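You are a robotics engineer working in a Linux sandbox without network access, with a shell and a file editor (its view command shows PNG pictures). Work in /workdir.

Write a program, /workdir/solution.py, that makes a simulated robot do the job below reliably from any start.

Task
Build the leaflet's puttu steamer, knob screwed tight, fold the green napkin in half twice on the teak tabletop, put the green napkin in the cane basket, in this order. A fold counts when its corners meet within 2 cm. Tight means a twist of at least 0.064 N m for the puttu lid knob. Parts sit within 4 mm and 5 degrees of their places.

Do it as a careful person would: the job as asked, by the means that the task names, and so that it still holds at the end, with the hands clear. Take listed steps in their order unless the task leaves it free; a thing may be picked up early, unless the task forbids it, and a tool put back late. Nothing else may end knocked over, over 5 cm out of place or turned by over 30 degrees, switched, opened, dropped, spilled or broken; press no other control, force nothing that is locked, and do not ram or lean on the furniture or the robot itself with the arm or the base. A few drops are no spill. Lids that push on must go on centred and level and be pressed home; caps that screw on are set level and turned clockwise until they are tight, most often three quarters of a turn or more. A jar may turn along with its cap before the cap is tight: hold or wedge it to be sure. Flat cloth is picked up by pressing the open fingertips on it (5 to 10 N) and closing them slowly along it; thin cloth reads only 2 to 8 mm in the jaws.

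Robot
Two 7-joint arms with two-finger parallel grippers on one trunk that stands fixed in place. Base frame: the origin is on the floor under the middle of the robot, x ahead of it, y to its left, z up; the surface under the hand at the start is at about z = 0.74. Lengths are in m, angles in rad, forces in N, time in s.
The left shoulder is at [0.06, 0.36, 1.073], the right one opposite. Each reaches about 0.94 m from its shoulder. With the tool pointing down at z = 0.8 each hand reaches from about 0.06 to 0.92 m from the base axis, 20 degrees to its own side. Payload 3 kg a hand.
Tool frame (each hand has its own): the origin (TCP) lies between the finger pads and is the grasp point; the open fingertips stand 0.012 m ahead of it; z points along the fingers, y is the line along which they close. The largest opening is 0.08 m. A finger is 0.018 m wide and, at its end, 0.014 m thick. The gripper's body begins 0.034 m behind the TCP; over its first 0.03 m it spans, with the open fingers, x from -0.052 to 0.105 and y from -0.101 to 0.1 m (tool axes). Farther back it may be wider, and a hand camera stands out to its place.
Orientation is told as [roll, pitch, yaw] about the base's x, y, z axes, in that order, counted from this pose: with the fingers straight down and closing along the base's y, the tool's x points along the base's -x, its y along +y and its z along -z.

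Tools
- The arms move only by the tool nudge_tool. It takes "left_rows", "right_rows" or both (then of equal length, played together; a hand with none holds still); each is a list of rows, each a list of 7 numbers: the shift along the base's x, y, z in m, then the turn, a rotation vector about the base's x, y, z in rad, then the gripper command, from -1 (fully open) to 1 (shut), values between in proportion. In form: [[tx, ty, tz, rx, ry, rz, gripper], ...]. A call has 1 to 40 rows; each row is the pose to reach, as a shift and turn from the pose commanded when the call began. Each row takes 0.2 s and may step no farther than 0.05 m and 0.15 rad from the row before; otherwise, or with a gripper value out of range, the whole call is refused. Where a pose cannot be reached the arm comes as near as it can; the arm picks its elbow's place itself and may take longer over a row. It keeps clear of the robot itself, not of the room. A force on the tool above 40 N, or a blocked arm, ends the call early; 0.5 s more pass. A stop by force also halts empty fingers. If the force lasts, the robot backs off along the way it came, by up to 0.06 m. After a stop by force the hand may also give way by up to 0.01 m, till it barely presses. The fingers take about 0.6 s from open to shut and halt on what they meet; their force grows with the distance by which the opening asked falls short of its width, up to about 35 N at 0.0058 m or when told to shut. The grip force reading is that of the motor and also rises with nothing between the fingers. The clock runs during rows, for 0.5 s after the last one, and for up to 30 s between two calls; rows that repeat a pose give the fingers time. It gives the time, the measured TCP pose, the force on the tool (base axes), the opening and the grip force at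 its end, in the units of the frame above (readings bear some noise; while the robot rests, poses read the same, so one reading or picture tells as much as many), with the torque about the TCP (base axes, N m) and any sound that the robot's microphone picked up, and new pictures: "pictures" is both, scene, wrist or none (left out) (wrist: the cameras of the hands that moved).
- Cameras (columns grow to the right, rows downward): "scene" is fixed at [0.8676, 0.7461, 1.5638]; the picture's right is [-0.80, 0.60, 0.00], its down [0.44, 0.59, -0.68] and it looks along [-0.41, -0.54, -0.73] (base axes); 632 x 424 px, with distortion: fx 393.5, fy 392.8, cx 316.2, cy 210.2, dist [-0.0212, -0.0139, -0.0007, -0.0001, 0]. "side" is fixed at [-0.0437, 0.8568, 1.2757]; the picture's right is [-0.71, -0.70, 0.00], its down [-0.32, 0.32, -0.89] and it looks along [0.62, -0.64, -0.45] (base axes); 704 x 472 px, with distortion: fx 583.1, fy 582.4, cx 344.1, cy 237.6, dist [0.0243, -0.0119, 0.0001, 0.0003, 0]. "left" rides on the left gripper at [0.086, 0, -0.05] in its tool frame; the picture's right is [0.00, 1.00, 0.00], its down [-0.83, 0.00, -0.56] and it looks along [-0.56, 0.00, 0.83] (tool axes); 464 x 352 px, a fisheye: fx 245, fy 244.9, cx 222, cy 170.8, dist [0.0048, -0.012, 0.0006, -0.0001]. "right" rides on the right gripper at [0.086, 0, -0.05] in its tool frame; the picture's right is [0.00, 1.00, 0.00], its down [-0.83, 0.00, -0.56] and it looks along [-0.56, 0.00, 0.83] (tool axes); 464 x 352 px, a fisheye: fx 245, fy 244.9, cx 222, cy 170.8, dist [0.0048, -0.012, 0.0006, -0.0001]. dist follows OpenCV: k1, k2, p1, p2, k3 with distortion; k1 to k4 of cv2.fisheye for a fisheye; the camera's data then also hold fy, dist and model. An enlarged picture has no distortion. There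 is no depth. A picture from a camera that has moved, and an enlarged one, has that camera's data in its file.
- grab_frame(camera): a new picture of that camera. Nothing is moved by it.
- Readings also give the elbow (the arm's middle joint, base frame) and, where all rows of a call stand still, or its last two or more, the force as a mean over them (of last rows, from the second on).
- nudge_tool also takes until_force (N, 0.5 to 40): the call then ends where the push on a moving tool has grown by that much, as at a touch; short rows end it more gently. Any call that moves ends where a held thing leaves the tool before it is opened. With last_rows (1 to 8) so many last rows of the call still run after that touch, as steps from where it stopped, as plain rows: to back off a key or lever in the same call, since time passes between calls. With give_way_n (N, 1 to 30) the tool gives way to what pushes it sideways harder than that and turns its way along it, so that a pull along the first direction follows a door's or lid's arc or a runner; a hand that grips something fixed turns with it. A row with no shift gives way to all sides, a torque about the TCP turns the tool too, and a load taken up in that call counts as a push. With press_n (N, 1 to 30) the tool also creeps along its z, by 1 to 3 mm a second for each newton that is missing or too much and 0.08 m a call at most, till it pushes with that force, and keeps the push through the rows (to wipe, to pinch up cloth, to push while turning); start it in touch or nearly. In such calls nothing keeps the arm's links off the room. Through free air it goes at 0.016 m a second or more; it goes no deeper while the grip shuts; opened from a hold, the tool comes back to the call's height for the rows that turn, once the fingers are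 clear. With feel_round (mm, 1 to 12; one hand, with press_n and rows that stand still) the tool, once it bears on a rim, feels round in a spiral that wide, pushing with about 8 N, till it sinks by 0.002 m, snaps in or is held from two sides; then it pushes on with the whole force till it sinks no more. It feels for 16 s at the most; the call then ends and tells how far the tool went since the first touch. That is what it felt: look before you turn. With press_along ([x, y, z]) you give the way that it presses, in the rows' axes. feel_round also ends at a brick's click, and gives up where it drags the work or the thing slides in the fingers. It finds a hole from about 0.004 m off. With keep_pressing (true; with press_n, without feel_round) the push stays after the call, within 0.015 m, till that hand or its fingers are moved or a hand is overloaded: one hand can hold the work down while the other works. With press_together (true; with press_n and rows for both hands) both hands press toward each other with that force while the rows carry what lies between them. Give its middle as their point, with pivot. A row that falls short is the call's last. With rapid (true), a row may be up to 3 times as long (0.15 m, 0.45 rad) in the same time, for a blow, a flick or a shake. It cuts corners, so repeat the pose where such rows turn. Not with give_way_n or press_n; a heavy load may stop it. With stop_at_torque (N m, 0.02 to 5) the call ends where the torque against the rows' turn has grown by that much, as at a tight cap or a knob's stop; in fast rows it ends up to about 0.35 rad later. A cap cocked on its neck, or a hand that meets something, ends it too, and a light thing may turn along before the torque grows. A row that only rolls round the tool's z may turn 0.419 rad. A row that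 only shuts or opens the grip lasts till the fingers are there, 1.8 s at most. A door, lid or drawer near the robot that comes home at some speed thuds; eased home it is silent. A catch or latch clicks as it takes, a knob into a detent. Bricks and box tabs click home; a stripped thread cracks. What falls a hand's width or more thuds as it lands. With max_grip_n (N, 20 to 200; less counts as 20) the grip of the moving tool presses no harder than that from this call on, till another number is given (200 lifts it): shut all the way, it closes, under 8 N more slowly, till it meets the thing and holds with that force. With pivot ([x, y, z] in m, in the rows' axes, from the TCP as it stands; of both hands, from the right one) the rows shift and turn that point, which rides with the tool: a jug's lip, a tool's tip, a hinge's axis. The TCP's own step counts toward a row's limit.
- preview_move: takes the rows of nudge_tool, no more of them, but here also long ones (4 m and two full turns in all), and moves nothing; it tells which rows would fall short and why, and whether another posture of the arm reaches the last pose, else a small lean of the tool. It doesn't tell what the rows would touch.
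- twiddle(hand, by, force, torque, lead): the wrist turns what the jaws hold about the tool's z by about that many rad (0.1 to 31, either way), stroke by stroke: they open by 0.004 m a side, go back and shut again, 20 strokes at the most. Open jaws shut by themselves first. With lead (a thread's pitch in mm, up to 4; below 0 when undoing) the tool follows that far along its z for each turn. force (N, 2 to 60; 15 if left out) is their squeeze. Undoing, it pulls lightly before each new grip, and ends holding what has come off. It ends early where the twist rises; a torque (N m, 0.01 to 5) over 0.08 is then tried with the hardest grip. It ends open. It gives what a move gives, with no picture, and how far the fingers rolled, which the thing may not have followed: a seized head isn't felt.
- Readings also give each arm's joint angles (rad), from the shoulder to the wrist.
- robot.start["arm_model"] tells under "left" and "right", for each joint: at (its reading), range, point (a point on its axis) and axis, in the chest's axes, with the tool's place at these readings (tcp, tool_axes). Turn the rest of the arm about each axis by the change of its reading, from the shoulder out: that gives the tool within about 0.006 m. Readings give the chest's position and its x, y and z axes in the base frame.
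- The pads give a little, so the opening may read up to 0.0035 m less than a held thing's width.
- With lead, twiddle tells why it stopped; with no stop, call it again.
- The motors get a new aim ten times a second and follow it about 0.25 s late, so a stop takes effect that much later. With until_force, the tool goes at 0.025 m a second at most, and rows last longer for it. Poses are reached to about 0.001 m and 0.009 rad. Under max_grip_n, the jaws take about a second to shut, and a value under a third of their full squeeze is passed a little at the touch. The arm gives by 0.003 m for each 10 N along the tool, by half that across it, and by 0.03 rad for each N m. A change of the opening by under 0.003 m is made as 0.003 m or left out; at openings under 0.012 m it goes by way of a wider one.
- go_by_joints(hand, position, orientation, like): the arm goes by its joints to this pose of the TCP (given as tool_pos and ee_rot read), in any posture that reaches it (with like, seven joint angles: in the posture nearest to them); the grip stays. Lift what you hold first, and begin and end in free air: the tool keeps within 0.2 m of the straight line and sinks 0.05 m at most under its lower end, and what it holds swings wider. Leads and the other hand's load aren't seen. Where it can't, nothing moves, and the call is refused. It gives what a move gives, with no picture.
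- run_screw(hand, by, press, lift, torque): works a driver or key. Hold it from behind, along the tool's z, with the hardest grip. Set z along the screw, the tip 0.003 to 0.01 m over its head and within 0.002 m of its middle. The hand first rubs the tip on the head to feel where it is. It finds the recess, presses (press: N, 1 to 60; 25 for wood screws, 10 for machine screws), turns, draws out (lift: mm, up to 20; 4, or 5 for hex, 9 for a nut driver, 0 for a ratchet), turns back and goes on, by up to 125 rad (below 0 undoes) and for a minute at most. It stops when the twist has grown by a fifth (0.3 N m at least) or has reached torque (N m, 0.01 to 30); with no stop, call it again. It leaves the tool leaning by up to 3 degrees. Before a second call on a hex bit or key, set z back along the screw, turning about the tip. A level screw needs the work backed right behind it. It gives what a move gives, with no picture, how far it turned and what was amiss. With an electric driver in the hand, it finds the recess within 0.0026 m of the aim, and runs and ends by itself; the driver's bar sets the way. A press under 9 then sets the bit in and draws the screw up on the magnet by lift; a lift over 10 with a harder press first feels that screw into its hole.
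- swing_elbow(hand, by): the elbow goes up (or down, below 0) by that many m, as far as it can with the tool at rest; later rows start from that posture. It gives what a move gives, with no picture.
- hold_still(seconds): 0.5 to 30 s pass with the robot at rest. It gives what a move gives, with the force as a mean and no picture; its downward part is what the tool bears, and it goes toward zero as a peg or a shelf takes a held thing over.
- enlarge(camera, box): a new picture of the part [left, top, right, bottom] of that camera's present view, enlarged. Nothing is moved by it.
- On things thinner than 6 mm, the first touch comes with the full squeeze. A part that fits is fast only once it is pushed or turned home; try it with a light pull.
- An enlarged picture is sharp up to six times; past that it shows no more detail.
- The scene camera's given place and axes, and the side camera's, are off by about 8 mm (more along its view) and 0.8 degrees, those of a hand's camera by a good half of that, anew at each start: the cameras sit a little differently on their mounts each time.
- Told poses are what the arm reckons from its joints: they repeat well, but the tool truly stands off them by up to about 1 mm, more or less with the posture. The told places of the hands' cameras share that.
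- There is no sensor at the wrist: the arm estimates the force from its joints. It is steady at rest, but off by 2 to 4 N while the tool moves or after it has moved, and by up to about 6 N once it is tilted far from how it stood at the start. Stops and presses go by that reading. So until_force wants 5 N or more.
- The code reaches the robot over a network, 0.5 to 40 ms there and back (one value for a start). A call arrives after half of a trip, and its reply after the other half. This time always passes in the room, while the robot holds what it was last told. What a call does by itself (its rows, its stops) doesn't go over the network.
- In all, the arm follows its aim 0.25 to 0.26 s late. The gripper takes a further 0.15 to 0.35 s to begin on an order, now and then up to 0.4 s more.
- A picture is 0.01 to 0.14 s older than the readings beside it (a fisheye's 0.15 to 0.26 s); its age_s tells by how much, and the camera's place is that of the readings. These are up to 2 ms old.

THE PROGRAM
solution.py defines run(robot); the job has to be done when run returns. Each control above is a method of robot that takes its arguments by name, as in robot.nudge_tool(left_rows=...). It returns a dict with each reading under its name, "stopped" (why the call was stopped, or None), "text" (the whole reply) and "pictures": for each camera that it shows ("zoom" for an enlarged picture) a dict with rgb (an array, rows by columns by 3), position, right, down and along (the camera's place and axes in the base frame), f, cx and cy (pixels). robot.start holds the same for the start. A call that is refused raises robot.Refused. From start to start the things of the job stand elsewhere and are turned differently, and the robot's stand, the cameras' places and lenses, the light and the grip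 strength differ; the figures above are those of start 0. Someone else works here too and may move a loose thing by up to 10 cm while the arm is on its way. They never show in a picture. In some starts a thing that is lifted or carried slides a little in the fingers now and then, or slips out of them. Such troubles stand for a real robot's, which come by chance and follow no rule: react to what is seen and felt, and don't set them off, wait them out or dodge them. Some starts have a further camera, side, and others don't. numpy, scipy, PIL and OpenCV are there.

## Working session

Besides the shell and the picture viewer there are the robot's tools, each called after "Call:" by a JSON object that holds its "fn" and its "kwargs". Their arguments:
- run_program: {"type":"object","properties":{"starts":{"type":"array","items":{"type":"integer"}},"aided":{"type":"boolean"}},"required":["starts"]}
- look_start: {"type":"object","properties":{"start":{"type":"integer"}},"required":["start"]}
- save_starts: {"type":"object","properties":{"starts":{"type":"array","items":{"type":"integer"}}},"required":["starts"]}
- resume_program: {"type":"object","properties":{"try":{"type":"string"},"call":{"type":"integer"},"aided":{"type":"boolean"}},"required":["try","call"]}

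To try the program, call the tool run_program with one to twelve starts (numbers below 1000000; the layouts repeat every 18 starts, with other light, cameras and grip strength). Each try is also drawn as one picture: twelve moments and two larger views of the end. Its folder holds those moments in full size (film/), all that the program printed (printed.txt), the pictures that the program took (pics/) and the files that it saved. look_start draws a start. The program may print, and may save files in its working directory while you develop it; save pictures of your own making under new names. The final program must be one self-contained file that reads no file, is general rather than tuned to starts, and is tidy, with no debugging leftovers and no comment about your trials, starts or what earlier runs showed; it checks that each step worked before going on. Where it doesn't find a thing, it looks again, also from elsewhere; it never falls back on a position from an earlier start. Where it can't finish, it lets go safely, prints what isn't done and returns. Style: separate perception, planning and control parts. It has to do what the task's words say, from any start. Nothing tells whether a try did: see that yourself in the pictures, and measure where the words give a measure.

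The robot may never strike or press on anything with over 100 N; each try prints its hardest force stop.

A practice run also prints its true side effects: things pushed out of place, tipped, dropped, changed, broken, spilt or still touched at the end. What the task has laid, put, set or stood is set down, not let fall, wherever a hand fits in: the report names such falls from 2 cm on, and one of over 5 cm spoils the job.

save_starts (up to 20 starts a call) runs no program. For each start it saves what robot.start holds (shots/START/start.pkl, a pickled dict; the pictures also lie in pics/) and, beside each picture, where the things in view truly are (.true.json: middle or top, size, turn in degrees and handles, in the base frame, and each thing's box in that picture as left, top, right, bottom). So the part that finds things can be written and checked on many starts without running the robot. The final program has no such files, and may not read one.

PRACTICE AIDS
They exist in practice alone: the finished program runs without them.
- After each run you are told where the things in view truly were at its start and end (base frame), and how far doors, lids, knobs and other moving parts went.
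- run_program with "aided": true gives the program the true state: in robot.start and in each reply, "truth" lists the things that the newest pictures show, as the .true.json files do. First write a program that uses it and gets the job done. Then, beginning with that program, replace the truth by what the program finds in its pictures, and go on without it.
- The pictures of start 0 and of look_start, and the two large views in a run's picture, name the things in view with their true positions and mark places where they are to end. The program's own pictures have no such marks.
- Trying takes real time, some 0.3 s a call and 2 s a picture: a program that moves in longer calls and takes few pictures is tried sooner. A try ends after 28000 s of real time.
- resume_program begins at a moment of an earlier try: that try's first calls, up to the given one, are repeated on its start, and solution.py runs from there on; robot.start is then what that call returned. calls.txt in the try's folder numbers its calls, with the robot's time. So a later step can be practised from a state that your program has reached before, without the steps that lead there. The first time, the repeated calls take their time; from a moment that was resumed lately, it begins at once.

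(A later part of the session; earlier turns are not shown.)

View /workdir/tmp/a.png

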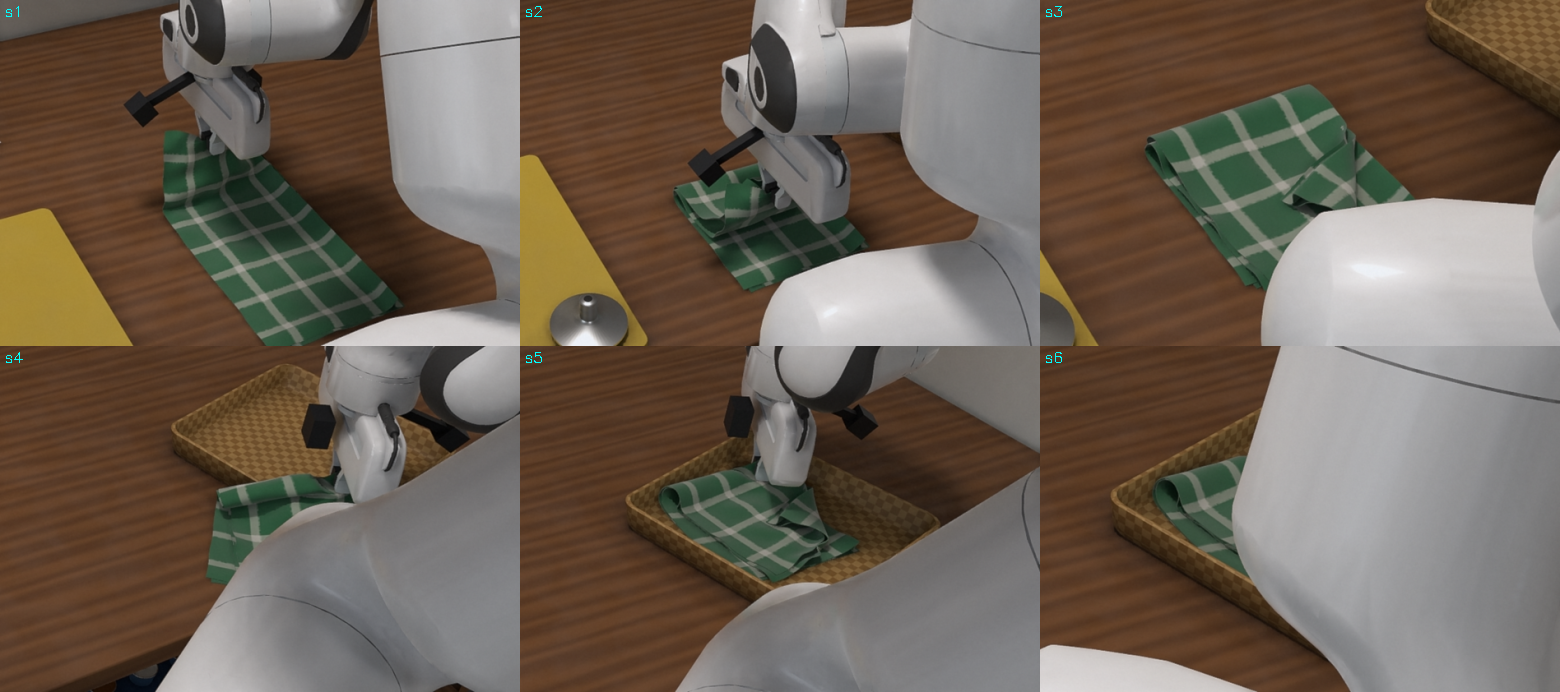

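```bash
cd /workdir; cat src/46_lays.py
```

```text
# ---------------------------------------------------------------------------
# Planning: hanging the napkin up and laying it down
# ---------------------------------------------------------------------------

PINCH_OPENING, PARTING = 0.05, 0.024
TOUCH_HEIGHT = 0.013
NARROWEST_SPAN, WIDEST_SPAN = 0.122, 0.42


@dataclass(frozen=True, eq=False)
class Hang:
    """A way to hang the napkin from both ends of a line, or from one point where the span is 0.

    The edge is the level pose of the line's middle, with x toward the side that is to lead when the cloth is laid.
    Length, width and offset (along y) are those of the hanging cloth, which is taut somewhere between the span and
    the span plus the slack. Pinned, the trailing finger holds the layers in place while the leading one closes.
    Hands that are near each other lean apart by the splay.
    """
    edge: Pose
    span: float
    length: float
    width: float
    slack: float = 0.0
    offset: float = 0.0
    opening: float = PINCH_OPENING
    pinned: bool = False
    splay: float = 0.2

    def reversed(self):
        """The same hang with the other face leading."""
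        return replace(self, edge=self.edge @ frame(np.zeros(3), np.pi), offset=-self.offset)

    @property
    def points(self):
        return self.edge @ np.outer((0.5, -0.5), (0, self.span, 0))

    @property
    def is_hem(self):
        return self.span > 0.2 and self.slack < 0.05

    def apart(self, other):
        return min(norm(self.points - other.points[::way]).max() for way in (1, -1))

    @property
    def footprint(self):
        x, y = np.meshgrid(np.linspace(-self.length, 0.02, 9), np.linspace(-0.5, 0.5, 9))
        return np.c_[x.ravel(), y.ravel() * self.width + self.offset, np.zeros(x.size)]


def hang_between(first, second, length, width, **details):
    """The hang whose leading side lies to the right of the way from the second point to the first."""
    edge = frame(at_height((first + second) / 2, TABLE), heading(first - second) - np.pi / 2)
    return Hang(edge, norm(level(first - second)), length, width, **details)


def fingertips(tool, opening):
    return tool @ np.array(list(itertools.product((-0.009, 0.012), (-opening / 2 - 0.016, opening / 2 + 0.016), (FINGERTIP,))))


def pinching(room, hang, side):
    """The tool pose, camera outward, at one end (side 1 or -1) of the hang's line."""
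    splay = np.interp(hang.span, (0.0, NARROWEST_SPAN, 0.15, 0.21), (0.0, hang.splay, hang.splay, 0.0))
    tool = hang.edge @ Pose(vec(0, side * hang.span / 2, TOUCH_HEIGHT + 0.0075 * splay), pointing_down(-side * np.pi / 2, (0, -side * splay)))
    return tool.raised(room.floor(fingertips(tool, hang.opening)).max() - TABLE)


@dataclass(frozen=True, eq=False)
class Lay:
    """The frame where the held edge ends, and how far behind it the cloth hangs at first.

    A ploughing lay lets the lower hem hang down beyond the table's front edge and draws it over that edge,
    which opens corners that are turned under.
    """
    end: Pose
    run: float
    merit: float = 0.0
    plough: bool = False

    def edges(self, length):
        """The frames that the held edge passes as the cloth is drawn out and down."""
        if self.plough:
            stops = [(-self.run, length + 0.04), (-self.run, length - 0.05), (0.15 - self.run, length - 0.08), (-0.13, 0.14)]
        else:
            stops = [(0.035 - self.run, length + 0.03), (0.14 - self.run, length - 0.04)]
        return [self.end @ frame(vec(x, 0, z - TOUCH_HEIGHT), 0) for x, z in [*stops, (0, 0.035), (0, TOUCH_HEIGHT + 0.004)]]


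@dataclass(frozen=True, eq=False)
class Carry:
    """A hang with its hands {hand: side}, its lay, and the turn from the one to the other."""
    space: Space
    hang: Hang
    sides: dict
    lay: Lay = None
    sweep: float = 0.0

    def hands(self, edges, span):
        """The paths of the hands that hold the edge in these frames."""
        hangs = [replace(self.hang, edge=edge, span=span) for edge in edges]
        return {hand: [self.space.relaxed(hand, pinching(self.space.room, hang, side)) for hang in hangs] for hand, side in self.sides.items()}

    @property
    def picks(self):
        return {hand: pinching(self.space.room, self.hang, side) for hand, side in self.sides.items()}

    @property
    def hoist(self):
        """The paths from the pinches to where the cloth hangs ready to be laid."""
        hang, top = self.hang, self.lay.edges(self.hang.length)[0].p
        edge = hang.edge @ frame(vec(-hang.pinned * hang.opening / 2, 0, 0), 0)
        clear = at_height(edge.p, top[2] - 0.02)
        count = int(max(abs(self.sweep) / 0.3, norm(top - clear) / 0.15)) + 1
        edges = [edge.raised(0.03), Pose((edge.p + 2 * clear) / 3, edge.R)]
        edges += [frame(clear + share * (top - clear), heading(edge.R[:, 0]) + share * self.sweep) for share in np.linspace(0, 1, count + 1)]
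        return self.hands(edges, hang.span)

    def descent(self, span):
        return self.hands(self.lay.edges(self.hang.length), span)

    def widest_span(self):
        """The span up to which the hands can be parted and still lay the cloth."""
        spans = self.hang.span + self.hang.slack * np.linspace(1, 0, 5)
        return next((span for span in spans if self.space.path_ease(self.descent(span), 0.03) > 0), self.hang.span)


def widest_release(space, poses, ahead):
    """How far the hands at these poses can open ahead, the trailing fingers staying in place, without meeting anything."""
    for opening in (0.044, 0.034):
        opened = [pose.shifted(ahead * opening / 2) for pose in poses]
        even = all(np.ptp(space.room.floor(fingertips(pose, opening + 0.008))) == 0 for pose in opened)
        if even and space.hand_room(opened, opening).min() > 0.005:
            return opening
    return PARTING


def table_lays(room, hang, drag, on_teak):
    """The lays after which the cloth lies free on the table."""
    lane = (room.basket.p[1] + room.board.p[1]) / 2
    x, y, angles = (grid.ravel() for grid in np.meshgrid(room.front + np.arange(0.1, 0.36, 0.015), lane + np.arange(-0.15, 0.35, 0.02),
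                                                         np.arange(48) * np.pi / 24))
    turns = turn(np.outer(angles, UP))
    ends = np.c_[x, y, np.full(len(x), TABLE)] + turns[:, :, 0] * hang.length / 2
    rim = hang.footprint[np.pad(np.zeros((7, 7), bool), 1, constant_values=True).ravel()]
    covered = ends[:, None] + rim @ turns.transpose(0, 2, 1)
    free = room.is_open_table(covered, 0.008).all(axis=1) & ~room.in_basket(covered, 0.008).any(axis=1)
    for pose in room.parts.values():
        free &= norm((covered - pose.p)[..., :2]).min(axis=1) > 0.09
    if on_teak:
        free &= ~room.on_board(covered, 0.012).any(axis=1)
    ends, turns, covered = ends[free], turns[free], covered[free]
    swept = covered - turns[:, None, :, 0] * (drag + 0.03)
    merits = -3 * room.on_board(covered, 0.02).mean(axis=1) - 3 * room.in_basket(swept, 0.01).mean(axis=1)
    merits -= 0.3 * room.in_basket(covered, 0.03).any(axis=1) + 0.3 * ~room.is_open_table(covered, 0.025).all(axis=1)
    merits -= 3 * (~room.is_open_table(swept) & (swept[..., 0] > room.front)).mean(axis=1)
    return [Lay(Pose(end, R), hang.length + drag + 0.07, merit) for end, R, merit in zip(ends, turns, merits)]


def ploughing(room, hang, lays, gain):
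    """Those of the lays that lead away from the table's front edge, begun beyond that edge."""
    ploughs = []
    for lay in lays:
        ahead = lay.end.R[0, 0]
        run = ((lay.end @ hang.footprint[8::9])[:, 0].max() - 0.02 * ahead - room.front + 0.025) / max(ahead, 0.01)
        if ahead > 0.95 and run < hang.length + 0.16:
            ploughs.append(replace(lay, run=run, merit=lay.merit + gain, plough=True))
    return ploughs


def thinned(lays, count):
    """So many of the lays, spread over all headings, the better ones first."""
    groups = {}
    for lay in sorted(lays, key=lambda lay: -lay.merit - 0.3 * np.sin(9973 * lay.end.p.sum())):
        groups.setdefault((round(heading(lay.end.R[:, 0]), 2), lay.plough), []).append(lay)
    return [lay for row in itertools.zip_longest(*groups.values()) for lay in row if lay][:count]


def pick_eases(space, hangs, sides):
    """For each hang, how easily the hands {hand: side} can pinch it; the fingertips of a hand have to bear on one surface."""
    room, eases, joints = space.room, [], {}
    for hand, side in sides.items():
        picks = [pinching(room, hang, side) for hang in hangs]
        tips = np.array([fingertips(pick, hang.opening) for pick, hang in zip(picks, hangs)])
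        even = (np.ptp(room.floor(tips), axis=1) == 0) & room.is_open_table(tips.mean(axis=1), 0.012)
        ease, joints[hand] = (space.ease if len(sides) == 2 else space.lone_ease)(hand, picks, hangs[0].opening)
        eases.append(np.where(even, ease, -1))
    if len(sides) == 2:
        eases += [space.mutual_ease(joints), np.array([10 * (sides["left"] * hang.edge.R[1, 1] + 0.3) for hang in hangs])]
    return np.min(eases, axis=0)


def hand_choices(hang):
    if hang.span:
        return [{"left": side, "right": -side} for side in (1, -1)]
    return [{hand: side} for hand in HANDS for side in (1, -1)]


def best_pick_eases(space, hangs):
    return np.max([pick_eases(space, hangs, sides) for sides in hand_choices(hangs[0])], axis=0)


def plan_carry(space, hang, lays, sequel=None):
    """The best way to carry the hang to one of the lays, or None; sequel rates lays by what is to follow them."""
    choices = [(sides, ease) for sides in hand_choices(hang) if (ease := pick_eases(space, [hang], sides)[0]) > 0]
    lays = thinned(lays(), 260) if choices else []
    if not lays:
        return None
    merits = np.array([lay.merit for lay in lays]) + (sequel(lays) if sequel else 0)
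    tops, ends = zip(*(lay.edges(hang.length)[::len(lay.edges(hang.length)) - 1] for lay in lays))
    laid_span, ranked = hang.span + hang.slack / 2, []
    for sides, pick_ease in choices:
        carry, eases = Carry(space, hang, sides), []
        for edges in (ends, tops):
            rated = {hand: space.ease(hand, path, 0.03) for hand, path in carry.hands(edges, laid_span).items()}
            joints = {hand: rows for hand, (_, rows) in rated.items()}
            eases += [ease for ease, _ in rated.values()] + ([space.mutual_ease(joints)] if hang.span else [])
        ease = np.min(eases, axis=0)
        hand, pick = next(iter(carry.picks.items()))
        arm = space.arms[hand]
        rough = arm.yaw(joints[hand]) - arm.yaw(arm.solve([pick])[0])
        for i in np.flatnonzero((ease > 0) & np.isfinite(merits)):
            sweep = rough[i] + wrap(heading(ends[i].R[:, 0]) - heading(hang.edge.R[:, 0]) - rough[i])
            ranked.append((merits[i] + 0.7 * ease[i] + pick_ease - 0.1 * abs(sweep), replace(carry, lay=lays[i], sweep=sweep)))
    for _, carry in sorted(ranked, key=lambda entry: -entry[0])[:25]:
        hoist, descent = carry.hoist, carry.descent(hang.span)
        if space.path_ease({hand: hoist[hand] + descent[hand] for hand in carry.sides}, 0.0) > 0:
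            return carry
    return None


def first_feasible(space, hangs, lays, sequel=None):
    for hang in hangs:
        carry = plan_carry(space, hang, functools.partial(lays, hang), sequel and functools.partial(sequel, hang))
        if carry:
            return carry
    return None


# ---------------------------------------------------------------------------
# Planning: spreading the napkin
# ---------------------------------------------------------------------------

HEM_INSET, OVERHANG = 0.013, 0.05
HEM_HANG_LENGTH = NAPKIN_SIDE - 0.025


def outline_hangs(napkin):
    """Hangs from pairs of points near the outline, the most promising first.

    The best pair lies on one hem, far apart and clear of the corners, which keep a crease where they are pinched.
    """
    step = 8
    hem = napkin.hem
    near_hem = ndimage.uniform_filter1d(ndimage.maximum_filter1d(hem * 1.0, 11, mode="wrap"), 21, mode="wrap")[::step]
    points = (napkin.outline + HEM_INSET * np.cross(UP, napkin.tangents))[::step]
    corners = np.array([tip.p for tip in napkin.tips if tip.may_be_corner] + [UP])
    to_corner = norm(points[:, None] - corners).min(axis=1)
    worth = 0.4 * near_hem - 30 * (OVERHANG - 0.008 - to_corner).clip(0)
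    cloth = napkin.plan.grid[napkin.mask][::97]
    found = []
    for i, j in itertools.permutations(range(len(points)), 2):
        span, steps = norm(points[j] - points[i]), (j - i) * step % len(hem)
        if not NARROWEST_SPAN < span < WIDEST_SPAN - 0.05:
            continue
        behind = np.mean(np.cross(points[j] - points[i], cloth - points[i])[:, 2] > 0)
        straight = steps * OUTLINE_STEP < 1.15 * span
        along_hem = straight * np.take(hem, i * step + np.arange(steps), mode="wrap").mean()
        if behind > 0.3:
            width = min(span + 0.18, NAPKIN_SIDE) if along_hem > 0.5 else NAPKIN_SIDE
            overhangs = np.minimum(to_corner[[j, i]], 0.12)
            slack = 0.04 if along_hem > 0.5 else WIDEST_SPAN - span
            found.append((worth[i] + worth[j] + along_hem + 3 * min(span, 0.26) + 0.6 * behind,
                          hang_between(points[j], points[i], HEM_HANG_LENGTH, width, slack=slack, offset=(overhangs[0] - overhangs[1]) / 2)))
    return [hang for _, hang in sorted(found, key=lambda entry: -entry[0])]


def tip_hangs(napkin):
    """Hangs from one point that sticks out, the farthest first."""
    tips = sorted(napkin.tips, key=lambda tip: -norm(tip.p - napkin.middle))
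    return [Hang(frame(at_height(tip.p + 0.03 * tip.inward, TABLE), heading(-tip.inward) + angle), 0.0, 0.42, 0.22)
            for angle in (0, np.pi / 2) for tip in tips]


def hem_hangs(sheet):
    """Hangs from the hems of a spread napkin; those come first that leave its faulty corners trailing."""
    faults = sheet.faults * 1.0
    found = []
    for k in range(4):
        outward, along = (SQUARE[k] + SQUARE[k - 1]) / 2, (SQUARE[k] - SQUARE[k - 1]) / 2
        for first, second in itertools.product(OVERHANG + vec(0, 0.02, 0.04), repeat=2):
            ends = HALF * outward + np.outer((HALF - first, second - HALF), along)
            ends -= np.outer(HEM_INSET + sheet.shortfall(ends), outward)
            hang = hang_between(*sheet.place(ends), HEM_HANG_LENGTH, NAPKIN_SIDE, offset=(first - second) / 2)
            turning = abs(heading(hang.edge.R[:, 0]) + np.pi / 2)
            found.append((faults[k - 2] + faults[k - 3] - 0.1 * turning - 6 * (first + second), hang))
    return [hang for _, hang in sorted(found, key=lambda entry: -entry[0])]


def takeable(space, hangs, shunned, count):
    """So many of the hangs, unlike each other and the shunned ones, as the hands can pinch."""
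    chosen = []
    for start in range(0, min(len(hangs), 900), 150):
        batch = hangs[start:start + 150]
        for hang, ease in zip(batch, best_pick_eases(space, batch)):
            if ease > 0.15 and all(hang.apart(known) > 0.035 for known in chosen) and all(hang.apart(known) > 0.06 for known in shunned):
                chosen.append(hang)
                if len(chosen) == count:
                    return chosen
    return chosen


def plan_relaying(space, hangs):
    """The first of the hangs that can be laid out, with its trailing hem and a midline where they can be taken next."""
    room = space.room

    def lays(hang):
        plain = table_lays(room, hang, 0.03, False)
        return plain + ploughing(room, hang, plain, 1.0 * hang.is_hem)

    def sequel(hang, options):
        def ease(behind, angle, span):
            lines = [replace(hang, edge=lay.end @ frame(vec(-behind, hang.offset, 0), angle), span=span) for lay in options]
            return best_pick_eases(space, lines).clip(0, 0.4) / 0.4

        trailing_hem = ease(hang.length - 0.025, np.pi, 0.24)
        if not hang.is_hem:
            return 2 * trailing_hem
        return 2 * trailing_hem + 2.5 * np.maximum(*(ease(hang.length / 2, angle, NAPKIN_SIDE - 0.045) for angle in (0, np.pi / 2)))

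    return first_feasible(space, hangs + [hang.reversed() for hang in hangs], lays, sequel)


def plan_spreading(space, napkin, shunned):
    return plan_relaying(space, takeable(space, outline_hangs(napkin), shunned, 8) + takeable(space, tip_hangs(napkin), shunned, 6))


def plan_smoothing(space, sheet, shunned):
    return plan_relaying(space, takeable(space, hem_hangs(sheet), shunned, 8))


# ---------------------------------------------------------------------------
# Planning: folding the napkin and stowing it
# ---------------------------------------------------------------------------

CREASE_INSET, FOLD_DRAG = 0.018, 0.04
LOOP, LOOP_OPENING = 0.036, 0.045
SWEEP, SWEEP_OPENING = 0.04, 0.04
CORNER_INSET = [0.02]
TWO_HANDED = [True]


def along(edge, ahead, height=0.0):
    return edge @ frame(vec(ahead, 0, height), 0)


def edge_hang(edge, span, splay):
    """The hang from loops of all layers at an edge, given as a level pose with x outward."""
    return Hang(along(edge, LOOP_OPENING / 2 - LOOP), span, HALF - 0.025, HALF, opening=LOOP_OPENING, pinned=True, splay=splay)


@dataclass(frozen=True, eq=False)
class Turnover(Carry):
    """A fold made by carrying the held edge over onto the opposite one; the lay's end is where the pinches come down.

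    First the napkin is drawn back by the lay's run, which brings a far edge within reach.
    """

    @property
    def start(self):
        return along(self.hang.edge, self.lay.run - self.hang.opening / 2)

    @property
    def hoist(self):
        return self.hands([along(self.start, -self.lay.run, 0.02), along(self.start, 0, 0.025), along(self.start, -0.016, 0.055)], self.hang.span)

    def descent(self, span):
        radius = norm(self.lay.end.p - self.start.p) / 2
        angles = np.linspace(0, np.pi, 11)[2:-1]
        shares = 1 - 0.1 * np.sin(angles)
        arc = [self.start.blend(self.lay.end, (1 - share * np.cos(angle)) / 2).raised(radius * share * np.sin(angle)) for angle, share in zip(angles, shares)]
        return self.hands([*arc, along(self.lay.end, 0.003, 0.02), self.lay.end.raised(0.005)], span)

    @property
    def vacated(self):
        """For each hand, points of the table that are bare once it has lifted the edge."""
        x, y = (grid.ravel() for grid in np.meshgrid(np.linspace(0.008, 0.03, 12), np.linspace(-0.025, 0.015, 20)))
        return {hand: self.start @ np.c_[x, side * (self.hang.span / 2 + y), 0 * x] for hand, side in self.sides.items()}

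    @property
    def sweep_end(self):
        """The hang of the hands once they have opened and brushed the loops out."""
        return replace(self.hang, edge=along(self.lay.end, -SWEEP - SWEEP_OPENING / 2), opening=SWEEP_OPENING)

    @property
    def fold(self):
        return self.start.blend(self.lay.end, 0.5)


def turnovers(space, taken, target, span, splay, drag):
    """The turnovers from one edge to the other, for both ways of giving out the hands; x points from the target to the edge taken."""
    hang, lay = edge_hang(taken, span, splay), Lay(along(target, LOOP + drag), drag)
    return [Turnover(space, hang, sides, lay) for sides in hand_choices(hang)]


def turnover_eases(space, options):
    """For each turnover, all of which give out the hands alike, the ease of its pinches and of its end."""
    room, sides = space.room, options[0].sides
    ease = pick_eases(space, [option.hang for option in options], sides)
    lying = np.array([option.fold @ option.hang.footprint for option in options])
    ease[(room.on_board(lying, 0.005) | room.in_basket(lying, 0.005) | ~room.is_open_table(lying)).any(axis=1)] = -1
    open_ones = np.flatnonzero(ease > 0)
    if len(open_ones):
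        ease[open_ones] = np.minimum(ease[open_ones], pick_eases(space, [options[i].sweep_end for i in open_ones], sides))
    return ease


def plan_first_fold(space, sheet):
    """The fold hung from a midline, laid on the teak where the second fold can be made."""
    def sequel(_, lays):
        best = np.full(len(lays), -np.inf)
        for way, drag in itertools.product((1, -1), (0.0, 0.07, 0.14)):
            middles = [lay.end @ frame(vec(0.02 - HALF / 2, 0, 0), way * np.pi / 2) for lay in lays]
            for options in zip(*(turnovers(space, along(middle, HALF), along(middle, -HALF), 0.14, 0.1, drag) for middle in middles)):
                ease = turnover_eases(space, options)
                best = np.maximum(best, np.where(ease > 0, 3 * ease.clip(None, 0.6) - 5 * drag, -np.inf))
        return best

    lines = [sheet.place(np.outer((HALF, -HALF), axis) * way) for axis in np.eye(2) for way in (1, -1)]
    hangs = [hang_between(*line, HALF + FINGERTIP - PINCH_OPENING / 2, NAPKIN_SIDE) for line in lines]
    hangs = [replace(hang, span=hang.span - 2 * CREASE_INSET) for hang in hangs]
    return first_feasible(space, hangs, lambda hang: table_lays(space.room, hang, FOLD_DRAG, True), sequel)


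def plan_second_fold(space, napkin, fold, shunned):
    """The turnover of a napkin whose first fold faces the x of that frame; it brings the loose corners exactly together."""
    ends = napkin.corners_round(fold)[[[3, 0], [2, 1]]]
    ranked = []
    for (taken, target), splay, drag in itertools.product((ends, ends[::-1]), (0.0, 0.1, 0.2), (0.0, 0.04, 0.08, 0.12, 0.16)):
        span = norm(taken[1] - taken[0]) - CORNER_INSET[0] - 0.012
        edges = []
        for loose, joined in (taken, target):
            across = unit(joined - loose)
            outward = np.cross(across, UP) * np.sign(np.cross(across, UP) @ (taken[0] - target[0]))
            edges.append(frame(loose + across * (CORNER_INSET[0] + span / 2), heading(outward)))
        for option in turnovers(space, *edges, span, splay, drag):
            ease = turnover_eases(space, [option])[0]
            if ease > 0:
                tried = sum(option.hang.apart(hang) < 0.06 for hang in shunned)
                ranked.append((3 * min(ease, 0.4) - 5 * splay - 5 * drag - tried, option))
    for _, option in sorted(ranked, key=lambda entry: -entry[0]):
        hoist, descent = option.hoist, option.descent(option.hang.span)
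        if space.path_ease({hand: hoist[hand] + descent[hand] for hand in HANDS}, 0.0) > 0:
            return option
    return None


def plan_stowing(space, napkin, fold):
    """The carry that takes the folded napkin by its last fold, which faces the x of that frame, into the basket."""
    first, second = napkin.corners_round(fold)[:2]
    edge = frame((first + second) / 2, heading(second - first) - np.pi / 2)
    hangs = [edge_hang(edge, max(norm(second - first) - 2 * CREASE_INSET, NARROWEST_SPAN), splay) for splay in (0.1, 0.2)][:2 * TWO_HANDED[0]]
    hangs.append(edge_hang(edge, 0.0, 0.0))
    lays = [Lay(space.room.basket @ frame(np.zeros(3), quarter * np.pi / 2 + skew) @ frame(vec(reach, side, 0), 0), HALF + 0.035,
                -2 * abs(skew) - 10 * abs(side) + 10 * reach)
            for quarter in range(4) for skew in (-0.2, -0.1, 0, 0.1, 0.2) for side in (-0.01, 0, 0.01) for reach in (0.05, 0.058)]
    return first_feasible(space, hangs, lambda _: lays)
```

```bash
cd /workdir; cat src/60_rig.py src/66_cloth.py src/62_pilot.py
```

```text
# ---------------------------------------------------------------------------
# Control: the robot's calls
# ---------------------------------------------------------------------------

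ROW_TIME = 0.2
MAX_ROWS = 40
ARM_STIFFNESS, WRIST_GIVE = 6000, 0.045


class Rig:
    """The robot with its latest readings, moved by absolute poses."""

    def __init__(self, robot):
        self.robot = robot
        self.readings = dict(robot.start)
        chest = Pose(np.array(self.readings["chest position"]), np.array(self.readings["chest axes"]).T)
        self.arms = {hand: ArmModel(robot.start["arm_model"][hand], chest) for hand in HANDS}
        self.opening = {hand: FULL_OPENING if self.width(hand) > 0.02 else 0.0 for hand in HANDS}

    def call(self, control, **arguments):
        try:
            reply = getattr(self.robot, control)(**arguments)
        except self.robot.Refused as refusal:
            raise StepFailed(f"{control} was refused: {refusal}") from refusal
        self.readings.update(reply)
        return reply

    def pose(self, hand):
        axes = Rotation.from_euler("xyz", self.readings[hand + "_ee_rot"]).as_matrix() @ FINGERS_DOWN
        return Pose(np.array(self.readings[hand + "_tool_pos"]), axes)

    def joints(self, hand):
        return np.array(self.readings[hand + "_joint angles"])

    def width(self, hand):
        return self.readings[hand + "_grip_width"]

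    def force(self, hand):
        return np.array(self.readings[hand + "_wrist_force"])

    def torque(self, hand):
        return np.array(self.readings[hand + "_wrist_torque"])

    def wait(self, seconds):
        self.call("hold_still", seconds=seconds)

    def play(self, steps, go_on=False, **options):
        """Play {hand: [(pose, opening), ...]} and give the last reply; with go_on, a loss of what is held does not end it."""
        total, done = len(next(iter(steps.values()))), 0
        while True:
            rows = {}
            for hand, row_goals in steps.items():
                start = self.pose(hand)
                rows[hand] = np.array([np.r_[pose.p - start.p, turn_vector(pose.R @ start.R.T), 1 - 2 * opening / FULL_OPENING]
                                       for pose, opening in row_goals[done:done + MAX_ROWS]])
                if done and norm(rows[hand][0, :3]) > 0.045:
                    return self.play({hand: [(self.pose(hand).blend(goals[done][0], 0.5), goals[done][1]), *goals[done:]]
                                      for hand, goals in steps.items()}, go_on, **options)
            turned = np.max([norm(r[:, 3:6]) for r in rows.values()], axis=0)
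            count = int(np.argmax(turned > 2.8)) or len(turned)
            reply = self.call("nudge_tool", **{hand + "_rows": r[:count].tolist() for hand, r in rows.items()}, **options)
            lost = go_on and re.search(r"row (\d+).*left the tool", reply["stopped"] or "")
            done += int(lost[1]) if lost else count
            for hand, row_goals in steps.items():
                self.opening[hand] = row_goals[done - 1][1]
            if lost:
                reply["stopped"] = None
            if done == total or reply["stopped"] or "out of reach" in reply["text"]:
                return reply

    def follow(self, paths, speed=0.2, spin=0.6, rest=0, **options):
        """Take the hands through their waypoints {hand: [pose, ...]} together."""
        steps = {hand: [] for hand in paths}
        legs = {hand: list(itertools.pairwise([self.pose(hand), *path])) for hand, path in paths.items()}
        for leg in zip(*legs.values()):
            seconds = max(max(norm(b.p - a.p) / speed, norm(turn_vector(b.R @ a.R.T)) / spin) for a, b in leg)
            count = max(1, int(np.ceil(seconds / ROW_TIME - 0.1)))
            for hand, (a, b) in zip(paths, leg):
                steps[hand] += [(a.blend(b, (i + 1) / count), self.opening[hand]) for i in range(count)]
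        return self.play({hand: rows + rows[-1:] * rest for hand, rows in steps.items()}, **options)

    def glide(self, paths, within=0.003, **options):
        """As follow, but the hands have to arrive; a small miss is corrected."""
        for _ in range(3):
            reply = self.follow(paths, **options)
            paths = {hand: path[-1:] for hand, path in paths.items()}
            miss = max(max(norm(self.pose(hand).p - goal.p), 0.06 * norm(turn_vector(self.pose(hand).R @ goal.R.T)))
                       for hand, (goal,) in paths.items())
            if reply["stopped"] or miss < within or "out of reach" in reply["text"]:
                break
        if reply["stopped"] or miss > 0.006:
            raise StepFailed(f"a hand did not get to its place ({reply['stopped'] or 'out of reach'})")

    def move(self, hand, *path, **options):
        return self.glide({hand: path}, **options)

    def swing(self, hand, pose):
        """Go to a pose in free air, by the joints where the arm has to change its posture."""
        joints, margin = (x[0] for x in self.arms[hand].solve([pose]))
        if margin < 0:
            raise StepFailed(f"the {hand} hand cannot reach {np.round(pose.p, 2)}")
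        angles = Rotation.from_matrix(pose.R @ FINGERS_DOWN).as_euler("xyz")
        self.call("go_by_joints", hand=hand, position=pose.p.tolist(), orientation=angles.tolist(), like=joints.tolist())

    def bear_down(self, hands, force):
        """Press the fingertips, which stand just over a surface, on it step by step until both of a hand bear alike."""
        unloaded = {hand: (self.force(hand), self.torque(hand)) for hand in hands}
        for step in range(10):
            goals, settled = {}, True
            for hand, (idle_force, idle_torque) in unloaded.items():
                across = level(self.pose(hand).R[:, 0])
                missing, tipping = force - (self.force(hand) - idle_force)[2], (self.torque(hand) - idle_torque) @ across
                depth = 0.002 if missing > force - 1.5 and step < 2 else np.clip(missing / ARM_STIFFNESS, -0.001, 0.0012)
                goals[hand] = [(self.pose(hand).nudged(np.r_[-UP * depth, across * tipping * WRIST_GIVE]), self.opening[hand])]
                settled &= abs(missing) < 0.25 * force and abs(tipping) < 0.06
            if settled:
                return
            self.play(goals, go_on=True)

    def jaws(self, hands, *openings, **options):
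        """Take the fingers of the hands through the openings."""
        return self.play({hand: [(self.pose(hand), opening) for opening in openings] for hand in hands}, go_on=True, **options)


# ---------------------------------------------------------------------------
# Control: the napkin
# ---------------------------------------------------------------------------

PINCH_FORCE, STROKING_FORCE, TAUT_FORCE = 8, 4, 5
LEAST_CLOTH, MOST_CLOTH = 0.0008, 0.006
EDGE_DIP = 0.04
MOST_MOVES = 14


class Folder:
    """Spreads the napkin, folds it and puts it in the basket.

    It is spread by hanging it from pinches and laying it down again. The first fold is made by hanging it from
    the ends of a midline, the second by carrying one end over onto the other. `folds` holds a frame for each
    fold made, whose x the fold faces.
    """

    def __init__(self, pilot):
        self.pilot, self.rig, self.room = pilot, pilot.rig, pilot.room
        self.folds, self.shunned = [], []

    def see(self, points):
        self.view = self.pilot.look(points, 0.07, (0.52, 0.46, 0.58), (1.5, 1.35, 1.2))
        napkin = Napkin(Plan(self.view, points.min(axis=0) - 0.09, points.max(axis=0) + 0.09, TABLE + 0.002), self.room.front)
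        self.room.napkin = napkin.outline[::10]
        return napkin

    def look(self):
        """The napkin as it lies now, sought where it was last known to be and then over the whole table."""
        sightings = itertools.chain([self.room.napkin], map(rough_napkin, self.pilot.overviews()))
        for points in filter(len, sightings):
            with contextlib.suppress(StepFailed):
                for _ in range(2):
                    napkin = self.see(points)
                    if napkin.whole:
                        return napkin
                    points = self.room.napkin
        raise StepFailed("the napkin cannot be seen whole")

    def find_basket(self):
        room = self.room
        room.basket = find_basket(self.pilot.look(room.basket @ (BASKET.corners * (1.3, 1.3, 1)), 0.08, (0.52, 0.46, 0.58), (1.5, 1.35, 1.2, 1.05)))

    def approach(self, picks, opening):
        """Bring the open hands just over their pinches; two hands come in from their own sides."""
        rig, space = self.rig, self.pilot.space()
        if len(picks) == 1:
            self.pilot.park(other(*picks))
        for hand, pick in picks.items():
            aside = (vec(0, 0.06 if hand == "left" else -0.06, 0) + 0.05 * level(pick.R[:, 0])) * (len(picks) - 1)
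            options = [space.lifted(hand, pick.shifted(aside * share), height) for share in (1, 0.5, 0) for height in (0.9, 0.98, 0.85)]
            self.pilot.travel(hand, options[np.argmax(space.ease(hand, options, FULL_OPENING)[0].clip(None, 0.5))])
        rig.opening.update({hand: opening for hand in picks})
        rig.glide({hand: [pick.raised(0.06)] for hand, pick in picks.items()})

    def work_jaws(self, hands, openings, ahead, dip=0.0):
        """Take the fingers through the openings.

        The hands follow along ahead, so that the trailing fingers stay in place, and tip so as to dip the leading ones.
        """
        rig, steps = self.rig, {}
        for hand in hands:
            shares = (np.array(openings) - rig.opening[hand]) / (openings[-1] - rig.opening[hand])
            change = np.r_[ahead * (openings[-1] - rig.opening[hand]) / 2, dip * np.cross(UP, ahead)]
            steps[hand] = [(rig.pose(hand).nudged(share * change), opening) for share, opening in zip(shares, openings)]
        rig.play(steps, go_on=True)

    def pinch(self, carry):
        """Press the fingertips on the cloth and close them."""
        rig, hang, picks = self.rig, carry.hang, carry.picks
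        rig.glide({hand: [pick.raised(0.003)] for hand, pick in picks.items()}, speed=0.12)
        rig.bear_down(picks, PINCH_FORCE)
        openings = np.linspace(hang.opening, 0.014, int(hang.opening / 0.009) + 3 * hang.pinned)[1:]
        self.work_jaws(picks, [*openings, 0.0, 0.0], hang.edge.R[:, 0] * hang.pinned, EDGE_DIP)
        for _ in range(3):
            if max(map(rig.width, picks)) > MOST_CLOTH:
                rig.jaws(picks, 0.0, 0.0)
        if not self.holding(picks):
            raise StepFailed("a pinch came up empty")

    def holding(self, hands):
        return all(self.rig.width(hand) > LEAST_CLOTH for hand in hands)

    def draw_taut(self, carry):
        """Part the hands till the held edge pulls; gives the span at which it is straight but not strained."""
        rig = self.rig
        tops = {hand: path[:1] for hand, path in carry.descent(carry.widest_span()).items()}
        pulled = rig.follow(tops, speed=0.02, until_force=TAUT_FORCE)["stopped"]
        return max(carry.hang.span, norm(rig.pose("left").p - rig.pose("right").p) - 0.015 * bool(pulled))

    def smooth_out(self, hands, ahead):
        """Open the fingers on the cloth: the trailing ones hold it down while the leading ones stroke it out ahead."""
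        widest = widest_release(self.pilot.space(), [self.rig.pose(hand) for hand in hands], ahead)
        self.rig.bear_down(hands, STROKING_FORCE)
        self.work_jaws(hands, [*np.arange(0.012, widest - 0.003, 0.008), widest, widest], ahead)

    def lift_off(self, hands):
        """Part the fingers, if they are still shut, and take them away."""
        rig = self.rig
        if min(rig.opening[hand] for hand in hands) < PARTING:
            rig.jaws(hands, 0.014, PARTING, PARTING)
        rig.follow({hand: [rig.pose(hand).raised(0.05)] for hand in hands}, speed=0.1)
        rig.opening.update({hand: FULL_OPENING for hand in hands})
        rig.follow({hand: [rig.pose(hand).shifted(0.04 * level(rig.pose(hand).R[:, 0]) + UP * 0.08)] for hand in hands})

    def miss(self, paths, stop):
        return max(norm(path[stop].p - self.rig.pose(hand).p) for hand, path in paths.items())

    def lower(self, carry, descent):
        """Follow the descent; where the hands cannot, they go back down the way that they came."""
        self.rig.follow(descent, speed=0.12, rest=1, go_on=True)
        if self.miss(descent, -1) > 0.02:
            trail = {hand: [carry.picks[hand].raised(0.015), *hoist, *descent[hand]] for hand, hoist in carry.hoist.items()}
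            nearest = min(range(len(next(iter(trail.values())))), key=lambda stop: self.miss(trail, stop))
            self.rig.follow({hand: path[max(0, nearest - 1)::-1] for hand, path in trail.items()}, speed=0.12, go_on=True)
            raise StepFailed("the hands could not follow their way")
        if not self.holding(descent):
            raise StepFailed("the napkin slipped out of the fingers")

    def carry_out(self, carry):
        """Take the napkin up and lay it down as planned; if that fails, it is set down and let go."""
        hang, hands, hoist = carry.hang, list(carry.sides), carry.hoist
        self.approach(carry.picks, hang.opening)
        try:
            self.pinch(carry)
            self.rig.follow(hoist, speed=0.16, rest=4, go_on=True)
            self.room.napkin = carry.lay.end @ hang.footprint
            is_up = self.holding(hands) and self.miss(hoist, -1) < 0.01
            self.lower(carry, carry.descent(self.draw_taut(carry) if hang.slack and is_up else hang.span))
            self.smooth_out(hands, carry.lay.end.R[:, 0])
        finally:
            self.lift_off(hands)

    def lifts_all_layers(self, turnover):
        """Whether the table is bare where the raised edge lay."""
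        spots = turnover.vacated
        return self.holding(HANDS) and all(cloth_share(self.pilot.glance(hand), spots[hand]) < 0.2 for hand in HANDS)

    def brush_out(self, turnover):
        """Let go of the edge that was carried over, and brush its loops out flat."""
        rig, onward = self.rig, -turnover.lay.end.R[:, 0]
        self.work_jaws(HANDS, (0.014, 0.022, 0.031, SWEEP_OPENING, SWEEP_OPENING), onward)
        rig.follow({hand: [rig.pose(hand).shifted(onward * SWEEP)] for hand in HANDS}, speed=0.04)

    def turn_over(self, turnover):
        """Carry one edge over onto the opposite one; it is put down again if one of its layers does not come along."""
        rig, span = self.rig, turnover.hang.span
        self.approach(turnover.picks, turnover.hang.opening)
        try:
            self.pinch(turnover)
            rig.follow(turnover.hoist, speed=0.08, rest=1, go_on=True)
            if not self.lifts_all_layers(turnover):
                rig.follow(turnover.hands([turnover.start.raised(0.02), turnover.start.raised(0.004)], span), speed=0.08, go_on=True)
                self.smooth_out(HANDS, turnover.start.R[:, 0])
                raise StepFailed("a layer stayed on the table")
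            self.lower(turnover, turnover.descent(span))
            self.brush_out(turnover)
        finally:
            self.lift_off(HANDS)

    def relay(self, carry):
        """Lay the napkin out anew; the next hang has to be another one than this."""
        if carry is None:
            self.shunned = []
            raise StepFailed("the hands have no room to take the napkin")
        self.shunned.append(carry.hang)
        self.carry_out(carry)
        self.shunned = [replace(carry.hang, edge=carry.lay.end)]

    def improve(self, napkin):
        """One move on a napkin that is not folded: spread it, open its corners or, once it is flat, fold it."""
        space, carry = self.pilot.space(), None
        if napkin.is_folded(0):
            sheet = Sheet(napkin)
            carry = None if sheet.faults.any() else plan_first_fold(space, sheet)
            if carry:
                self.carry_out(carry)
                self.folds, self.shunned = [carry.lay.end], []
                return
            carry = plan_smoothing(space, sheet, self.shunned)
        self.relay(carry or plan_spreading(space, napkin, self.shunned))

    def fold_again(self, napkin):
        turnover = plan_second_fold(self.pilot.space(), napkin, self.folds[0], self.shunned)
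        if turnover is None:
            self.folds = []
            raise StepFailed("the hands have no room for the second fold")
        self.shunned.append(turnover.hang)
        self.turn_over(turnover)
        self.folds.append(turnover.fold)

    def stow(self, napkin):
        carry = plan_stowing(self.pilot.space(), napkin, self.folds[-1])
        if carry is None:
            self.folds = []
            raise StepFailed("the hands have no room to put the napkin in the basket")
        self.carry_out(carry)
        self.folds[-1] = carry.lay.end

    def advance(self):
        """Look at the napkin and make the next move; tells whether it lies folded in the basket."""
        napkin = self.look()
        while self.folds and not napkin.is_folded(len(self.folds)):
            print(f"Fold {len(self.folds)} is not neat and has to be made again.")
            self.folds.pop()
        if len(self.folds) == 2:
            self.find_basket()
            if self.room.in_basket(napkin.outline).all():
                return True
        (self.improve, self.fold_again, self.stow)[len(self.folds)](napkin)
        return False

    def fold_and_stow(self):
        for _ in range(MOST_MOVES):
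            try:
                if self.advance():
                    return
            except StepFailed as trouble:
                print(f"Handling the napkin: {trouble}.")
        raise StepFailed("the napkin did not come to lie folded in the basket")


# ---------------------------------------------------------------------------
# Control: moving about the room and looking
# ---------------------------------------------------------------------------

class Pilot:
    """Takes the hands from place to place and keeps the picture of the room."""

    def __init__(self, robot):
        self.rig, self.room, self.mount = Rig(robot), Room(), Mount()

    def space(self, without=()):
        return Space(self.rig.arms, self.room, without)

    def travel(self, hand, goal):
        """Go to the goal, straight if it is near and the way is free, else over everything and down on it from above."""
        rig, space = self.rig, self.space()
        if space.is_short_way(hand, rig.pose(hand), goal, rig.joints(hand)):
            rig.move(hand, goal, spin=0.7)
            return
        up, over = space.route(hand, rig.pose(hand), goal, rig.opening[hand])
        if norm(up.p - rig.pose(hand).p) > 0.005:
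            rig.follow({hand: [up]})
        try:
            rig.swing(hand, over)
        except StepFailed:
            rig.swing(hand, space.parked(hand))
            rig.swing(hand, over)
        if norm(goal.p - rig.pose(hand).p) > 0.004:
            rig.move(hand, goal)

    def park(self, hand):
        place = self.space().parked(hand)
        if norm(self.rig.pose(hand).p - place.p) > 0.05:
            self.travel(hand, place)

    def lens(self):
        return self.rig.call("grab_frame", camera=LOOKER)["pictures"][LOOKER]

    def glance(self, hand):
        """The whole picture of a hand's camera; that of the hand which does not look about is taken to show mostly teak."""
        rig = self.rig
        view = View(rig.call("grab_frame", camera=hand)["pictures"][hand], rig.pose(hand), rig.width(hand), self.mount)
        if hand != LOOKER:
            view.mount = Mount(cast=colour_cast(view))
        return view

    def picture(self, points, margin):
        """A picture from the looking hand, enlarged round the points."""
        rig = self.rig
        tool, opening = rig.pose(LOOKER), rig.width(LOOKER)
        pixels = vec(self.lens["cx"], self.lens["cy"]) + self.lens["f"] * sight_angles(tool, points)
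        border = self.lens["f"] * margin / norm(points.mean(axis=0) - tool @ CAMERA_MOUNT)
        box = np.array([pixels.min(axis=0) - border, pixels.max(axis=0) + border]).clip(0, self.lens["rgb"].shape[1::-1])
        return View(rig.call("enlarge", camera=LOOKER, box=box.astype(int).ravel().tolist())["pictures"]["zoom"], tool, opening, self.mount)

    def look(self, points, margin, distances, elevations, yaws=ALL_ROUND):
        self.park(other(LOOKER))
        self.travel(LOOKER, plan_look(self.space(), self.rig.joints(LOOKER), points, distances, elevations, yaws))
        self.rig.wait(0.5)
        return self.picture(points, margin)

    def look_round(self, points, margin, distances, elevations, count):
        """Pictures of the points from so many sides, as far apart as can be reached, so that the camera's errors cancel."""
        views = [self.look(points, margin, distances, elevations)]
        for apart in (2.9, 2.3, 1.5, 1.5, 1.0)[2 * (count > 2):]:
            taken = np.array([heading(points.mean(axis=0) - view.told.p) for view in views])
            if len(views) < count:
                with contextlib.suppress(StepFailed):
                    views.append(self.look(points, margin, distances, elevations, ALL_ROUND[np.abs(wrap(ALL_ROUND[:, None] - taken)).min(axis=1) > apart]))
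        return views

    def overviews(self):
        """Pictures of the whole table from high up."""
        self.park(other(LOOKER))
        for side in (0.2, 0.35, 0.05):
            self.travel(LOOKER, viewpoint(vec(0.56, side, TABLE), 0.58, np.pi, 1.5, 0.1))
            self.rig.wait(0.5)
            yield self.glance(LOOKER)

    def overlook(self):
        """Find the table and its furniture in one picture, and give that picture."""
        for view in self.overviews():
            try:
                self.mount.cast = colour_cast(view)
                vars(self.room).update(vars(find_room(view)))
                return view
            except StepFailed as trouble:
                print(f"Looking over the table: {trouble}.")
        raise StepFailed("the table with the board and the basket cannot be made out")

    def survey(self):
        """Find everything, and with the board as a gauge the true place of the hand's camera."""
        room, overview = self.room, self.overlook()
        views = self.look_round(room.board @ (BOARD.corners * (1.15, 1.5, 1)), 0.02, (0.42, 0.38, 0.46), (1.2, 1.35, 1.05), 3)
        board = fit({BOARD: room.board}, [overview, *views], (0.012, 0.008, 0.005, 0.003, 0.002, 0.0015), mount=self.mount)[BOARD]
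        vars(room).update(vars(find_room(overview)), board=board, napkin=rough_napkin(overview))
        for part in (POT, LID, NOZZLE, CUP, SIEVE, KNOB):
            pose = find_part(part, views, room)
            if pose is not None:
                room.parts[part] = pose
        room.parts = fit({BOARD: board, **room.parts}, [overview, *views], FINE, mount=self.mount)
        room.board = room.parts.pop(BOARD)
        for part in PARTS:
            if part not in room.parts:
                room.parts[part] = self.search(part)

    def search(self, part):
        """Look for a part ever farther from where it was last seen."""
        room = self.room
        first = room.parts[part].p if part in room.parts else room.board.p
        middles = [first, *sorted((vec(room.front + 0.24, y, TABLE) for y in np.arange(-0.2, room.ends[1] - 0.1, 0.25)), key=lambda p: norm(p - first))]
        for middle, size in zip(middles, [0.15] + [0.24] * len(middles)):
            pose = find_part(part, self.look_round(middle + ring(size, 0, 8), 0.02, (0.38, 0.43, 0.33), (1.2, 1.35, 1.05), 2), room)
            if pose is not None:
                return pose
        raise StepFailed(f"the {part.name} is nowhere to be seen")

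    def inspect(self, part, pose):
        """The part's pose as seen from close by, or None if it is not there."""
        middle = np.array([pose @ (UP * part.height / 2)])
        margin = 0.03 + (0.09 if part.handle else max(part.radius, part.height / 2))
        distances = 0.16 + part.height / 2 + vec(0, 0.03, 0.07, 0.12)
        views = self.look_round(middle, margin, distances, (1.15, 1.0, 1.3), 2)
        pose = find_part(part, views, self.room)
        if part is not KNOB or pose is None:
            return pose
        if right_way_up(pose, views) is None:
            yaws = heading(pose.axis) + np.add.outer((0, np.pi), (0, -0.25, 0.25, -0.45, 0.45)).ravel()
            views.append(self.look(middle, margin, distances, (0.65, 0.8), yaws))
            pose = refine(part, pose, views)[0]
        return right_way_up(pose, views) or pose

    def locate(self, part):
        """Find the part, wherever it is now, and note its pose."""
        for attempt in range(3):
            if attempt or part not in self.room.parts:
                self.room.parts[part] = self.search(part)
            pose = self.inspect(part, self.room.parts[part])
            if pose is not None:
                self.room.parts[part] = pose
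                return pose
        raise StepFailed(f"the {part.name} cannot be made out")
```

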